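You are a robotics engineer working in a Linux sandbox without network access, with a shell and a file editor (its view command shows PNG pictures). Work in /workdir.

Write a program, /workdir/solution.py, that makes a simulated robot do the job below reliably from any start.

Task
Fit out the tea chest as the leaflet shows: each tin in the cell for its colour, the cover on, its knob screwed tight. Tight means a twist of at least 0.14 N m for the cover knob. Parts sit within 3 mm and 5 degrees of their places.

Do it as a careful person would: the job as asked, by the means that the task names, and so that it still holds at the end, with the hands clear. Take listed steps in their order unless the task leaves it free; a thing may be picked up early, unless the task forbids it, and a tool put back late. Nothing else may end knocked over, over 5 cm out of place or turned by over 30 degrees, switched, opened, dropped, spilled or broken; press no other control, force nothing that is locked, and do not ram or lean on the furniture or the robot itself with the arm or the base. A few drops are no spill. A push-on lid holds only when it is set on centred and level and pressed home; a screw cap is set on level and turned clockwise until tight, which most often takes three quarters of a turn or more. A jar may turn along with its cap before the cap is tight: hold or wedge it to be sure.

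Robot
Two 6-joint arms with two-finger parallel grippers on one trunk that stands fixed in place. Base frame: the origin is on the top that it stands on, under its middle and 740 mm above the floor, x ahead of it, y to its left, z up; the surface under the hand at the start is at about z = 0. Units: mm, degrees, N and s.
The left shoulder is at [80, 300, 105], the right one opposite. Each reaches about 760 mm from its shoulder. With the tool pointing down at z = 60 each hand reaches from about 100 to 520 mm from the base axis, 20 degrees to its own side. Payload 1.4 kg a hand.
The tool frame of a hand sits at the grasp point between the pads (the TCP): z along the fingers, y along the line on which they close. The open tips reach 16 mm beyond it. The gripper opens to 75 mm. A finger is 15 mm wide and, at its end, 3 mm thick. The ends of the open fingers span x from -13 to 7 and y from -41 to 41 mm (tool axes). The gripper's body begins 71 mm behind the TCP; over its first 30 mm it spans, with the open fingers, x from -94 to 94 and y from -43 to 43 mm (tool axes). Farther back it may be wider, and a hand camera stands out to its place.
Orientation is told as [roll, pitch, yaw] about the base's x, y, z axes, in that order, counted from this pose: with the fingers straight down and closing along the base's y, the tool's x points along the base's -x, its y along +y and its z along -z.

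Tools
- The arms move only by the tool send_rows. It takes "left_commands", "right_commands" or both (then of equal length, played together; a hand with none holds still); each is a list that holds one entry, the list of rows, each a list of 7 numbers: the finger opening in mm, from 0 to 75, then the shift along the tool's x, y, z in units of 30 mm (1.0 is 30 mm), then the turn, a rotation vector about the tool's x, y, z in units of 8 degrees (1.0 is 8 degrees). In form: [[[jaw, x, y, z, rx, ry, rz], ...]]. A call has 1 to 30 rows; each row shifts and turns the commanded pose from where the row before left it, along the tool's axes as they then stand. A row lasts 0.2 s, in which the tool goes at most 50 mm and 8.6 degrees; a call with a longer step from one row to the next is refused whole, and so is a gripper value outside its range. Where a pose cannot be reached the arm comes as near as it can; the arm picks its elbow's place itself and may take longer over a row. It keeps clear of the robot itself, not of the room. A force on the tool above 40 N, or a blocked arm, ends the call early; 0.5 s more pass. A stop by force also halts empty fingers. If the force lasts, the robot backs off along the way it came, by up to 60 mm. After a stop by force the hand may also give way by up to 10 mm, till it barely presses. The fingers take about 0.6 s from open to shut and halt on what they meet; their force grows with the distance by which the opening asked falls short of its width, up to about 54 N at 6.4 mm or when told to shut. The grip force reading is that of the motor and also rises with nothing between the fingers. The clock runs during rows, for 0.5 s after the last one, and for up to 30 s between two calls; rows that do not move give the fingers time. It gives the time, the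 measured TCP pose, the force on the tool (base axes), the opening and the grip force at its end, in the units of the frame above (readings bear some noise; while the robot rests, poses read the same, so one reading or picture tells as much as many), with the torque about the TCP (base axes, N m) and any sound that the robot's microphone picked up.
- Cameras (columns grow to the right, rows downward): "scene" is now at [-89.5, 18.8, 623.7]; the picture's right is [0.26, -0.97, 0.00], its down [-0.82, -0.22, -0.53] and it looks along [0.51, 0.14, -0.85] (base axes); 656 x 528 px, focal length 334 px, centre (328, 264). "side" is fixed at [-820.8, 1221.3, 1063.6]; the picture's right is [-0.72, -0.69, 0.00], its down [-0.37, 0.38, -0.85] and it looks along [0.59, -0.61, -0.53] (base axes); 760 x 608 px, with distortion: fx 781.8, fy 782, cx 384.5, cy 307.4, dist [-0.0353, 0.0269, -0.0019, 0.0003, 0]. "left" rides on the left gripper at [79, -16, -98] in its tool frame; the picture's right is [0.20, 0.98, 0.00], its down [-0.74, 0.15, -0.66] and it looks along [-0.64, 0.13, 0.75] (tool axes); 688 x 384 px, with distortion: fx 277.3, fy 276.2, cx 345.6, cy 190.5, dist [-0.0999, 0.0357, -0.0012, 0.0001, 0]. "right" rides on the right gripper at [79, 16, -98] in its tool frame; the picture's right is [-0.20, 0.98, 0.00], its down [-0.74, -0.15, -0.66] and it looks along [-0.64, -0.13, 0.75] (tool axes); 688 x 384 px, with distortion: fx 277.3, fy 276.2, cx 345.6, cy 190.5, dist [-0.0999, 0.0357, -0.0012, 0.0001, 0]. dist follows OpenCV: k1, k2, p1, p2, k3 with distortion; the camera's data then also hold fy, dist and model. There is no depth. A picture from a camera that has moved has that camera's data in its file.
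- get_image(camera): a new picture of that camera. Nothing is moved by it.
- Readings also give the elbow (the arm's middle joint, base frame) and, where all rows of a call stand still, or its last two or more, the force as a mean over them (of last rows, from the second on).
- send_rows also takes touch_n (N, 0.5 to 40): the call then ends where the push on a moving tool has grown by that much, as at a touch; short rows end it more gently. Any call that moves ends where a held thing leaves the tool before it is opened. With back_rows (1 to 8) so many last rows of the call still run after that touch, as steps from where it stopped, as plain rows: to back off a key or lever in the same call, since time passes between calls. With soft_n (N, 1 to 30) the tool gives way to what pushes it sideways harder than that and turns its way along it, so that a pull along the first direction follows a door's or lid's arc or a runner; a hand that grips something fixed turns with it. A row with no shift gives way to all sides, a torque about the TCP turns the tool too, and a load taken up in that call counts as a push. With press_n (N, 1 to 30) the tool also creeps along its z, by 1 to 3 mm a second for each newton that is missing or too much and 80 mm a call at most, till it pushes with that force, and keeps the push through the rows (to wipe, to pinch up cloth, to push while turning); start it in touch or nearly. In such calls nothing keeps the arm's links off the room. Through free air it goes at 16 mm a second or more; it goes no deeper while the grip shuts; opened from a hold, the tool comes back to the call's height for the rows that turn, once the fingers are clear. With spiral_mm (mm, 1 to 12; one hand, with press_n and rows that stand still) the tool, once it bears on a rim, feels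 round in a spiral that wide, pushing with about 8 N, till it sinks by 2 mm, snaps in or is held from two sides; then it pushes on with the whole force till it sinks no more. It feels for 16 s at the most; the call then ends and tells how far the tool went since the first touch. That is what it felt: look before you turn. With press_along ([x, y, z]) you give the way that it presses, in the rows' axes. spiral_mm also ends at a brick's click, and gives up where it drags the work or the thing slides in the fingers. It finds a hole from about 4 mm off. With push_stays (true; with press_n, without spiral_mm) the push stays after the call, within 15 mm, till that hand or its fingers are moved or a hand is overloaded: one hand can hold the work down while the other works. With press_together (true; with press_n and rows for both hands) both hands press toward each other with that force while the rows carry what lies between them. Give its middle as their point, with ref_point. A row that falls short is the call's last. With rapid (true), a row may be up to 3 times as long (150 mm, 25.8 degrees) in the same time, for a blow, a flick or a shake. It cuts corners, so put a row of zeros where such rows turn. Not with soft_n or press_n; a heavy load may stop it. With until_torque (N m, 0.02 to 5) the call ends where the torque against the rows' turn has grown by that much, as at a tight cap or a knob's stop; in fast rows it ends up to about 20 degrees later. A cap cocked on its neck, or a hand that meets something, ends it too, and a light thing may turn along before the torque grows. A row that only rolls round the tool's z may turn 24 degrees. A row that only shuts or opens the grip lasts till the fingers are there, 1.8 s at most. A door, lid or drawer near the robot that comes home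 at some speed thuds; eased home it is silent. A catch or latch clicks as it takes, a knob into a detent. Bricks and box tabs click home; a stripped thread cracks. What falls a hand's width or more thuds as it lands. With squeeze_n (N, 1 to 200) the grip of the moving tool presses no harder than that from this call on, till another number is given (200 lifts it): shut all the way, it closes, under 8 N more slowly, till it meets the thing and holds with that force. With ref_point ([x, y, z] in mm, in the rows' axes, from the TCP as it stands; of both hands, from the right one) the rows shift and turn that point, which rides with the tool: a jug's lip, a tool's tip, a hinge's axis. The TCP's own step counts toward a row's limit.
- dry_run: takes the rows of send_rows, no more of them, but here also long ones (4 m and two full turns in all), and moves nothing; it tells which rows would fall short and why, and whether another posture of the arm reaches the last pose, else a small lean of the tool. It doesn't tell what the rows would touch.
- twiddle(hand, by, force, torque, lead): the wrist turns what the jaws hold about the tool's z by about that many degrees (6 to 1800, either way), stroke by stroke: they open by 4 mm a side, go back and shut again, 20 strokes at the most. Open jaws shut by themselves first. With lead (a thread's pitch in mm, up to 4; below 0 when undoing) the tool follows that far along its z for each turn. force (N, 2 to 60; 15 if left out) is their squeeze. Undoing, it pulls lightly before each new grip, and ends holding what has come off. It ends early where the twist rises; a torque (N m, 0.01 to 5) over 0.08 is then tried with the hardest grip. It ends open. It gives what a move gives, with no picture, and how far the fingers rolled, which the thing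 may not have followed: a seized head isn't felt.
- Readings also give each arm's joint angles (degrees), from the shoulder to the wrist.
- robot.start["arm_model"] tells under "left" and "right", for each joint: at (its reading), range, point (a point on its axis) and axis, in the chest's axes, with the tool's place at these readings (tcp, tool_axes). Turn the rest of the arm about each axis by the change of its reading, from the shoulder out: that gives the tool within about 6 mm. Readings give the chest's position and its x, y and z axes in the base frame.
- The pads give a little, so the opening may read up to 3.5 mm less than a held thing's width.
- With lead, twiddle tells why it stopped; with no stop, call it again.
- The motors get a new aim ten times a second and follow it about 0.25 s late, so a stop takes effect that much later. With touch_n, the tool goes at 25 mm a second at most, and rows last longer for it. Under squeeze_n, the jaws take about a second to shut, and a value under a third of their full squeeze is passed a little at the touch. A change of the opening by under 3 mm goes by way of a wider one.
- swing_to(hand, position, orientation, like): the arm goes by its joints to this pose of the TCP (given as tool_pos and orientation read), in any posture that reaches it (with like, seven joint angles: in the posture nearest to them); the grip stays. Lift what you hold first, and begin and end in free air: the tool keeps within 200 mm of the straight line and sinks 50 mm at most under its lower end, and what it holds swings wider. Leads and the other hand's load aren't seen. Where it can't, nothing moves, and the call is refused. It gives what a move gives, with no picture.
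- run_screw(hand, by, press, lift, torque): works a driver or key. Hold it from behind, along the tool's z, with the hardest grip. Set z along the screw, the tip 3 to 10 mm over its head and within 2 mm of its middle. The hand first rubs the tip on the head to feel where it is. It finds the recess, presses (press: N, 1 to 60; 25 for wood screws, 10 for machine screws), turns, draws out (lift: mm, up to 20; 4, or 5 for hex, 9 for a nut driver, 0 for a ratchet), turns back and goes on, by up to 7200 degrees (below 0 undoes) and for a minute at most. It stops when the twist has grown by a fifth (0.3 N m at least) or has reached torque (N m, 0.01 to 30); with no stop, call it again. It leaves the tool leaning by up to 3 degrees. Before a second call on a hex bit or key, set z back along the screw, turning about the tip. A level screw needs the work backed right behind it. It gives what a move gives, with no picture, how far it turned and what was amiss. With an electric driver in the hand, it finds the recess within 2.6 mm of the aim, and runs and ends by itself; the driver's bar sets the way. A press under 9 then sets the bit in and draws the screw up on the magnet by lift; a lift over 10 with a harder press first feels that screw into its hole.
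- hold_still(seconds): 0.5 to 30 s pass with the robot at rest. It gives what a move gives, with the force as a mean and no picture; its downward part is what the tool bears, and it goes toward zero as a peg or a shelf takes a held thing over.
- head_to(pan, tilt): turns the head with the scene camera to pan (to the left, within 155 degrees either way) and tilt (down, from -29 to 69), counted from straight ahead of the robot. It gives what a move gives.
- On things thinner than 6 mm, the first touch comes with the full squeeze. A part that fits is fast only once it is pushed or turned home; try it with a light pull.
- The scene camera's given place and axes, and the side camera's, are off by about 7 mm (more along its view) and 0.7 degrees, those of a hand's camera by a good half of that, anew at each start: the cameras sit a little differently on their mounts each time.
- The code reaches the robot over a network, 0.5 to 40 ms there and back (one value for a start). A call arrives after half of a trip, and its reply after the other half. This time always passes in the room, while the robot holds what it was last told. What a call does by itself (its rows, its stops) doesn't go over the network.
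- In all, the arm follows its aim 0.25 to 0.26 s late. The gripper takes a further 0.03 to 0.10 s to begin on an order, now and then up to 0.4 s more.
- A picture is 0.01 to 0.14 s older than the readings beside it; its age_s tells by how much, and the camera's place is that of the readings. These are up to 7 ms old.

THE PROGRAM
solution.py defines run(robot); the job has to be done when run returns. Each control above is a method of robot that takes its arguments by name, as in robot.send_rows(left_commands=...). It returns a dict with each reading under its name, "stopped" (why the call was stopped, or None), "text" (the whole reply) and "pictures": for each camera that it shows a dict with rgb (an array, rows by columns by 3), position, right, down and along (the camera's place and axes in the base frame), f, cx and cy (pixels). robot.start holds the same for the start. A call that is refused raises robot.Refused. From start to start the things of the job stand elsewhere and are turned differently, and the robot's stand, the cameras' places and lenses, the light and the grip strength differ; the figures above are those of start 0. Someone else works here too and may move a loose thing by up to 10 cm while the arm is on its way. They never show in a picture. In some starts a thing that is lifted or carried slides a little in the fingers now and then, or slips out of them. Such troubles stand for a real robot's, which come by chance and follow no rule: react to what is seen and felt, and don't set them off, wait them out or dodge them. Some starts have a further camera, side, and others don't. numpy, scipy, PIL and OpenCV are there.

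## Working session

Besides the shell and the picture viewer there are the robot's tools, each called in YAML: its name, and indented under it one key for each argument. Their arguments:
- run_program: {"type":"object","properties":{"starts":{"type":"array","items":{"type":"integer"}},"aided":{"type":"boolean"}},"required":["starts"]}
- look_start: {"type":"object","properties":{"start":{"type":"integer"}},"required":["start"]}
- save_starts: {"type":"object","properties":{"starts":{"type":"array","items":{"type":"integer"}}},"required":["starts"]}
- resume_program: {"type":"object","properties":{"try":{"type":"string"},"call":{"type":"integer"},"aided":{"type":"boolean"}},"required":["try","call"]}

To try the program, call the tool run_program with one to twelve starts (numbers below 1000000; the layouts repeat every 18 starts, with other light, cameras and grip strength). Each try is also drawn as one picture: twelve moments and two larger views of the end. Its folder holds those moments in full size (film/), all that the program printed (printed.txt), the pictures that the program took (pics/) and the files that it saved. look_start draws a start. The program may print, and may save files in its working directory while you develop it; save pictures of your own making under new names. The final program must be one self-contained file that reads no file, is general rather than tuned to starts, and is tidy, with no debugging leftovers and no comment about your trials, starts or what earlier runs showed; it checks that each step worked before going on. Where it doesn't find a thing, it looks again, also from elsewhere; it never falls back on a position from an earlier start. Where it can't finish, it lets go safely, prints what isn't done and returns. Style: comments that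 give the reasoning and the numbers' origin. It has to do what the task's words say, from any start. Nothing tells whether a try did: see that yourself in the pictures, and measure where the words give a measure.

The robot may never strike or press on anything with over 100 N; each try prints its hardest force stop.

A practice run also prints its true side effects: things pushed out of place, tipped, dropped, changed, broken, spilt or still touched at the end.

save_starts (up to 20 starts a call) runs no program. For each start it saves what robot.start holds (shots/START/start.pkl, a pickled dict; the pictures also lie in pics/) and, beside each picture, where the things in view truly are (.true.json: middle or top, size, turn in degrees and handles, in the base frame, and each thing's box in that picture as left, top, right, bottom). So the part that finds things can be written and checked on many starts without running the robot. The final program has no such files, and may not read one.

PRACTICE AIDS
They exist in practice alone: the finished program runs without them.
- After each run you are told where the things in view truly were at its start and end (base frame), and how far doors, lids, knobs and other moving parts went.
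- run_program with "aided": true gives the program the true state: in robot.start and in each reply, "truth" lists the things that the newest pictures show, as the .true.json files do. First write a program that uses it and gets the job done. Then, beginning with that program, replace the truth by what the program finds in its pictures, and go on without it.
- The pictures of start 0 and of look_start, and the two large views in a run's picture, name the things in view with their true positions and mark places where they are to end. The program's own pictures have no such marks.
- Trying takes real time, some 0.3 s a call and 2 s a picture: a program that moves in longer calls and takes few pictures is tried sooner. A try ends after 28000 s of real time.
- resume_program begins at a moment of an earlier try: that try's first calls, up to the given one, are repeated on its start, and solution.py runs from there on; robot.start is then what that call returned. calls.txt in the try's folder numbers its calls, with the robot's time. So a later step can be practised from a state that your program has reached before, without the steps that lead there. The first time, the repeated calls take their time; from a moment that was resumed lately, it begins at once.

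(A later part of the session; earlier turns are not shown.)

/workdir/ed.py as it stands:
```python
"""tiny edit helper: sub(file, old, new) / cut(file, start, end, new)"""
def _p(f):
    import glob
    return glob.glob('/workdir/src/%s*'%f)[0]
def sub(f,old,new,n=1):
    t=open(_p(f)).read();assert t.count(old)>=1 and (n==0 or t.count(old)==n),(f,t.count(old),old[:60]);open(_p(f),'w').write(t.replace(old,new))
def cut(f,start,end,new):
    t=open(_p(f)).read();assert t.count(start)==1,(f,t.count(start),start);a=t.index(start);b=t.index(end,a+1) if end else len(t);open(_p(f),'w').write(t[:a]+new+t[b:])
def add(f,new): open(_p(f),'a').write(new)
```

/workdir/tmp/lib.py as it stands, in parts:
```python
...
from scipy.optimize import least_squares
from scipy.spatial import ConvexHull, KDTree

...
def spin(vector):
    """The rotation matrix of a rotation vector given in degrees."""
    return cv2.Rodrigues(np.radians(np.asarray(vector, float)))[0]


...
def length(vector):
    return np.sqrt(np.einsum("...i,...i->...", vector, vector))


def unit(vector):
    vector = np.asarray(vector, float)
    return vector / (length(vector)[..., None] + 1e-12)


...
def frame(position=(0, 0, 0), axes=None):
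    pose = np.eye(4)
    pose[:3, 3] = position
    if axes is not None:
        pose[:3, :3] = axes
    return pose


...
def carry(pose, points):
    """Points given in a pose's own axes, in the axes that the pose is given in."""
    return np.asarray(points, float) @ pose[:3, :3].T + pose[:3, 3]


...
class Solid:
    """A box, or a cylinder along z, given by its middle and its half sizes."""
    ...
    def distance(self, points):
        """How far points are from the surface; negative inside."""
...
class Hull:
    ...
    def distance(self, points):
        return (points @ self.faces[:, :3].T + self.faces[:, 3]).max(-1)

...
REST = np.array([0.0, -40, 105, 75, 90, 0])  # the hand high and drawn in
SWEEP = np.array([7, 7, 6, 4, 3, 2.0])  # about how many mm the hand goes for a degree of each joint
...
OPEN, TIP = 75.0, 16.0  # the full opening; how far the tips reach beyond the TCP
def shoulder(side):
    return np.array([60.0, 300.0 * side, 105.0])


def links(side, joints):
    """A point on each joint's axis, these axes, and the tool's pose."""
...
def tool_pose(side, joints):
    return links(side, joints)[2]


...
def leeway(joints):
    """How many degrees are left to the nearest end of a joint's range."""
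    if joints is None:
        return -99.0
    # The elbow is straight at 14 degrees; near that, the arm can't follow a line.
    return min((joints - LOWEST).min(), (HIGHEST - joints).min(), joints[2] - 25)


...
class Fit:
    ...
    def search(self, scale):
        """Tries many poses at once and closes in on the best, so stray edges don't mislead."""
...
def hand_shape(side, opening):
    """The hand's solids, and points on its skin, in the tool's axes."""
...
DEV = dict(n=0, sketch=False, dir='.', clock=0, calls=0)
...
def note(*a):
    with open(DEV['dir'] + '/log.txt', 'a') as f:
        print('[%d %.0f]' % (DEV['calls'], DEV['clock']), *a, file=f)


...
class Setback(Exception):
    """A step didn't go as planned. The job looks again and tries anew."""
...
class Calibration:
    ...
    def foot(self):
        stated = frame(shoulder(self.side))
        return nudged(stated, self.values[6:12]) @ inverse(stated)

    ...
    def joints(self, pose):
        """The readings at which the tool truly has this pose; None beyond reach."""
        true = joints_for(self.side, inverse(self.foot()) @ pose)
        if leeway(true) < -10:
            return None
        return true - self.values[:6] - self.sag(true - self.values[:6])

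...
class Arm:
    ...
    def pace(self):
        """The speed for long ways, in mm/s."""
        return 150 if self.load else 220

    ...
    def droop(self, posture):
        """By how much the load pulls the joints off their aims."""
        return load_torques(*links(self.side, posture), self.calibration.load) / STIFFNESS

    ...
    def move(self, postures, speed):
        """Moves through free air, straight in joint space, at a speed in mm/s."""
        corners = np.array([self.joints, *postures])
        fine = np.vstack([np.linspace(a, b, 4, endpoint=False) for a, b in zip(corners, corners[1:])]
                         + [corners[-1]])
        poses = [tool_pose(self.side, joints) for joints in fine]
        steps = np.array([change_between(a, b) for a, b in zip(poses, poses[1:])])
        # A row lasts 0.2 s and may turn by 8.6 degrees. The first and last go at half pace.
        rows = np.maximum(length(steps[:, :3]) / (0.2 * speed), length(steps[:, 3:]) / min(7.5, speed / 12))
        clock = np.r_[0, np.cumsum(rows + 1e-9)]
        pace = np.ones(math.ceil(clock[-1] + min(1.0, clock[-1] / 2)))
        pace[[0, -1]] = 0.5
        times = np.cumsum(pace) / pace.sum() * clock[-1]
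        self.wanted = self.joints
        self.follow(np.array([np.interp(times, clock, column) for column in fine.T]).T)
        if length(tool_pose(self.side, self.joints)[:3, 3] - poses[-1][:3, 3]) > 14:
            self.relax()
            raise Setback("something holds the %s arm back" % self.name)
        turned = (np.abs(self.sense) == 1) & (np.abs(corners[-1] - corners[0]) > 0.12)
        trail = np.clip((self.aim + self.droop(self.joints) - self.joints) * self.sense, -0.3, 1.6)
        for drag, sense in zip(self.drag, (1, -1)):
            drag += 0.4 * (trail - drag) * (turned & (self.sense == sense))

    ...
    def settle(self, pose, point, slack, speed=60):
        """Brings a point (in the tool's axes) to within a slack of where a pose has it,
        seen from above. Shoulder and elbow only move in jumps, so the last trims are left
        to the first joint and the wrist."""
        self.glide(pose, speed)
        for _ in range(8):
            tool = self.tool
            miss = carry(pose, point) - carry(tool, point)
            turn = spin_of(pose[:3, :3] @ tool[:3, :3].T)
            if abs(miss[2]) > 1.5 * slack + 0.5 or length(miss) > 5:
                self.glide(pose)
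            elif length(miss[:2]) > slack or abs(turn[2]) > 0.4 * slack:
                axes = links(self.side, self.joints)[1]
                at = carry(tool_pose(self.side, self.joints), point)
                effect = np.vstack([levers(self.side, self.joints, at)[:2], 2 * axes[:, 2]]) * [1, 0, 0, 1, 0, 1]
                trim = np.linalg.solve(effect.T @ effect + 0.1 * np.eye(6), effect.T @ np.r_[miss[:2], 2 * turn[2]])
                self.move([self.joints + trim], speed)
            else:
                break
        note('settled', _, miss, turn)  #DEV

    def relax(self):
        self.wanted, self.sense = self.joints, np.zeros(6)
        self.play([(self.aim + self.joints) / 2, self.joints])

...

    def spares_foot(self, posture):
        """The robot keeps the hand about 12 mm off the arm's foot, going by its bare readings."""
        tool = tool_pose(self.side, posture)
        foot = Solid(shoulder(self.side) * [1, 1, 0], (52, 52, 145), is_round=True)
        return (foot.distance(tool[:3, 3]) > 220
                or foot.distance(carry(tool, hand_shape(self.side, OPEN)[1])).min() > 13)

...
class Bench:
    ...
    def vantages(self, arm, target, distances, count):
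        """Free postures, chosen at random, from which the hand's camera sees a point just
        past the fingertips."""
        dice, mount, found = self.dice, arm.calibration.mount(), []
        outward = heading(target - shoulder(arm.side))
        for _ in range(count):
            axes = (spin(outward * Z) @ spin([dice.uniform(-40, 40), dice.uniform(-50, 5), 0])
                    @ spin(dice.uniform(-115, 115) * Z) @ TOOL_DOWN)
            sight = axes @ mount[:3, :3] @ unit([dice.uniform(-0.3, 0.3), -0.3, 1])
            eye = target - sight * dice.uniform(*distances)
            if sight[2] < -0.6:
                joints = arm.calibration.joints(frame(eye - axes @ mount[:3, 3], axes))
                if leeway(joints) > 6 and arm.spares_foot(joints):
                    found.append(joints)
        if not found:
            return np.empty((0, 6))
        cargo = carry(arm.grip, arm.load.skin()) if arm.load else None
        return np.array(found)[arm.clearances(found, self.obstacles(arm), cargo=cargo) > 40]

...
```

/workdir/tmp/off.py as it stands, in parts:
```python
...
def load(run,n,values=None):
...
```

View /workdir/tmp/a.png

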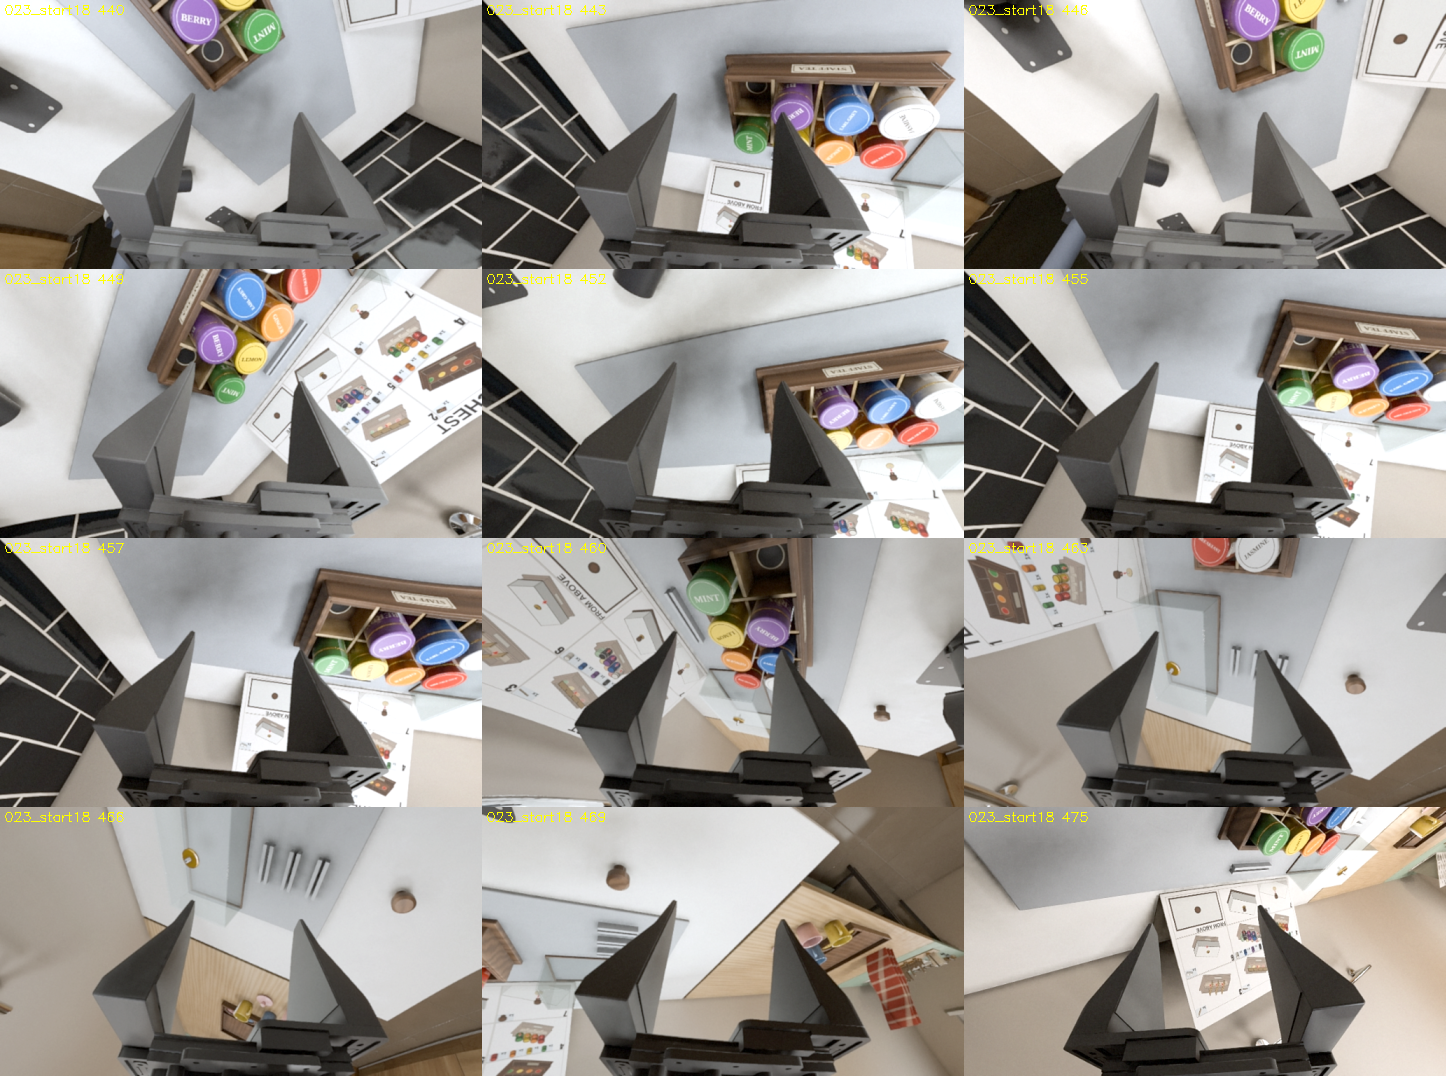

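```bash
cd /workdir && cp -r src tmp/src_023 && cat > tmp/x.py <<'EOF'
from ed import *
sub('00','from scipy.spatial','from scipy.sparse.csgraph import dijkstra\nfrom scipy.spatial')
cut('50','    def spares_foot(self, posture):',None,'''    def own_gap(self, posture, opening=OPEN):
        """How far the hand is from where the robot would halt it for coming too near to its
        own upper arm or foot. The sizes are fitted to dry_run's verdicts, to within 5 mm."""
        axles, _, tool = links(self.side, posture)
        skin = hand_shape(self.side, round(opening))[1]
        points, along = carry(tool, skin), unit(axles[2] - axles[1])
        beside = points - axles[1] - np.outer(np.maximum((points - axles[1]) @ along, 0), along)
        return min((length(beside) - np.where(skin[:, 0] > 60, 39.5, 48.5)).min(),  # camera, else
                   Solid(axles[0] * [1, 1, 0], (38, 101, 60)).distance(points).min())

    def lifted(self, joints, height):
        """A posture with the hand higher. Pointing straight down, the tool can't rise far,
        so it leans outward, and goes in or out, by as much as it must."""
        tool = self.calibration.tool(joints)
        pivot = carry(tool, self.grip[:3, 3] if self.load else TIP * Z)
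        outward = unit((pivot - shoulder(self.side)) * [1, 1, 0])
        for slope, lean in itertools.product((0, -0.3, 0.3, -0.8, 0.8), range(0, 45, 4)):
            moved = frame(pivot + height * (Z + slope * outward), spin(lean * np.cross(outward, Z)))
            higher = self.calibration.joints(moved @ frame(-pivot) @ tool)
            if leeway(higher) > 2 and self.own_gap(higher) > min(10, self.own_gap(joints) + 1):
                return higher
        return joints

    def route(self, goal, obstacles):
        """The shortest way to a posture that keeps 22 mm from each obstacle, or, near its
        ends, nearly as much as these have. None if there is no such way."""
        ends, opening = np.array([self.joints, goal]), max(self.opening, self.jaw)
        cargo = carry(self.grip, self.load.skin()) if self.load else None

        def tips_and_gaps(postures):
            own = [2.5 * self.own_gap(posture, opening) for posture in postures]  # 9 mm will do
            return (np.array([tool_pose(self.side, posture)[:3, 3] for posture in postures]),
                    np.vstack([self.gaps(postures, obstacles, opening, cargo), own]).T)

        def are_free(postures):
            tips, gaps = tips_and_gaps(postures)
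            away = np.maximum(length((tips - end_tips[:, None]) * [1, 1, 0.2]) - 20, 0)
            needed = np.minimum(end_gaps, 0.7 * end_gaps)[:, None] - 2 + 0.3 * away[..., None]
            return (gaps >= needed.min(0, initial=22)).all(1)

        end_tips, end_gaps = tips_and_gaps(ends)
        stops = np.array([self.lifted(end, height) for end in ends for height in (30, 60, 100, 170)]
                         + [np.r_[end[0], REST[1:5], roll] for end in ends for roll in (end[5], 0)])
        dice = np.random.default_rng(0)
        for scattered in (0, 80):  # more stops, strewn about the plain ones, if these don't do
            more = dice.choice(stops, scattered) + dice.normal(size=(scattered, 6)) * 60 / SWEEP
            stops = np.array([stop for stop in (*stops, *more) if leeway(stop) > 0])
            way = shortest_way(np.vstack([ends, stops[are_free(stops)]]), are_free)
            if way:
                return way
        return None


def shortest_way(postures, are_free):
    """From the first posture to the second, by way of others. A leg is only tested once it
    lies on the shortest way that is left."""
    spans = (postures - postures[:, None]) * SWEEP
    costs = length(spans) + 30

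    @functools.cache
    def is_free(a, b):
        return are_free(np.linspace(postures[a], postures[b], 2 + int(np.abs(spans[a, b]).max() / 20))).all()

    for _ in range(150):
        totals, following = dijkstra(costs, indices=1, return_predecessors=True)
        if np.isinf(totals[0]):
            break
        way = [0]
        while way[-1] != 1:
            way.append(following[way[-1]])
        blocked = next((leg for leg in zip(way, way[1:]) if not is_free(*leg)), None)
        if not blocked:
            return list(postures[way[1:]])
        costs[blocked] = costs[blocked[::-1]] = np.inf
    return None
''')
sub('50','''        trail = np.clip((self.aim + self.droop(self.joints) - self.joints) * self.sense, -0.3, 1.6)
''','''        trail = np.clip((self.aim + self.droop(self.joints) - self.joints) * self.sense, -0.3, 1.3)
''')
sub('50','''        note('settled', _, miss, turn)  #DEV
''','''        note('settled', _, miss, turn)  #DEV
        if length(carry(pose, point) - carry(self.tool, point)) > slack + 4:
            self.relax()
            raise Setback("the %s arm doesn't come to its aim" % self.name)
''')
sub('50','return 150 if self.load else 220','return 110 if self.load else 220')
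sub('60','arm.spares_foot(joints)','arm.own_gap(joints) > 15')
EOF
PYTHONPATH=. python3 tmp/x.py; python3 - <<'EOF'
import re,glob,numpy as np
v=[]
for f in glob.glob('/workdir/runs/023*/log.txt'):
    for l in open(f):
        m=re.search(r'settled (\d) \[([^\]]+)',l)
        if m: v.append((int(m.group(1)),np.linalg.norm(np.array(m.group(2).split(),float))))
v=np.array(v);print(np.bincount(v[:,0].astype(int)),np.sort(v[:,1])[-14:].round(1))
EOF
cat tmp/p1.py tmp/fake.py tmp/lay.py
```

```text
[97 26 16 10  4  3  1  5] [2.4 2.8 2.8 2.8 2.8 3.1 3.1 3.2 3.3 3.4 3.8 5.4 5.9 7.3]
from off import *
from lay import Y0
import sys
def setup(s):
    job=Job(Fake(s));job.chest.pose=frame([338,Y0[s],8]);job.place_fixtures();job.unseen=[]
    for p in job.parts:
        if p in job.dividers:
            k=job.dividers.index(p);p.pose=frame([[478,338,293,248][k],Y0[s]+300*(k>0),27],spin(90*Z));continue
        T=true_of(s,p,job)
        c,t,y=T[0]
        if 45<t<135:
            y+=90
            if (spin(y*Z)@X)@(c-job.chest.place)<0: y+=180
        p.pose=frame(c,spin((y+90)*Z)) if p is job.cover else frame(c,spin((y+FLIP)*Z)@spin((t if t>45 else 0)*Y))
    return job
FLIP=int(os.environ.get('FLIP',0))
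if __name__=='__main__':
  for s in map(int,sys.argv[1:]):
    job=setup(s);row=[];t0=time.time();note('START',s)
    for p in job.parts:
        try:
            m,h=job.plan(p);row.append('%s%d:%.0f%s'%(m.arm.name[0],angle_between(m.hold[:3,2],-Z)+.5,m.cost,'' if h else '>%d,%d,t%d'%(*m.goal[:2,3],angle_between(m.goal[:3,2],Z))))
        except Setback as e: row.append('FAIL')
        if p in job.dividers: job.racks.append(Thing('rack',p.pose,p.rails));job.chest.take_in(p)
        else:
            p.pose=job.chest.pose@p.home
            if p in job.tins: job.chest.take_in(p)
    print(s,Y0[s],' '.join(row),'%.0fs'%(time.time()-t0),flush=True)
from lib import *
class Fake:
    Refused=Exception
    def __init__(s,n): s.start=pickle.load(open('/workdir/shots/%d/start.pkl'%n,'rb'))
import json,glob,pickle
Y0=[215,115,-185,215,15,15,115,15,-85,-85,15,-35,65,115,15,15,115,15]
def layout(s):
    T={}
    for f in glob.glob(f'/workdir/shots/{s}/pics/*.true.json'):
        d=json.load(open(f))
        for t in d['things']:
            T[(t['name'],tuple(t['centre']))]=t
    return list(T.values())
if __name__=='__main__':
  for s in range(18):
    L=layout(s);y0=Y0[s]
    o=[]
    for nm in 'breakfast ginger lemon mint jasmine earl berry assam'.split()+['chest cover','cover knob']:
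        t=[t for t in L if t['name'].startswith(nm)]
        if not t: o.append('?');continue
        t=t[0];c=t['centre'];o.append('%d,%d%s'%(c[0],c[1],('/t%d'%t['tilt'] if t['tilt'] else '')+('/y%d'%t['yaw'] if t['tilt']>45 or nm=='chest cover' else '')))
    print(s,'y0=%d'%y0,' | '.join(o))
```

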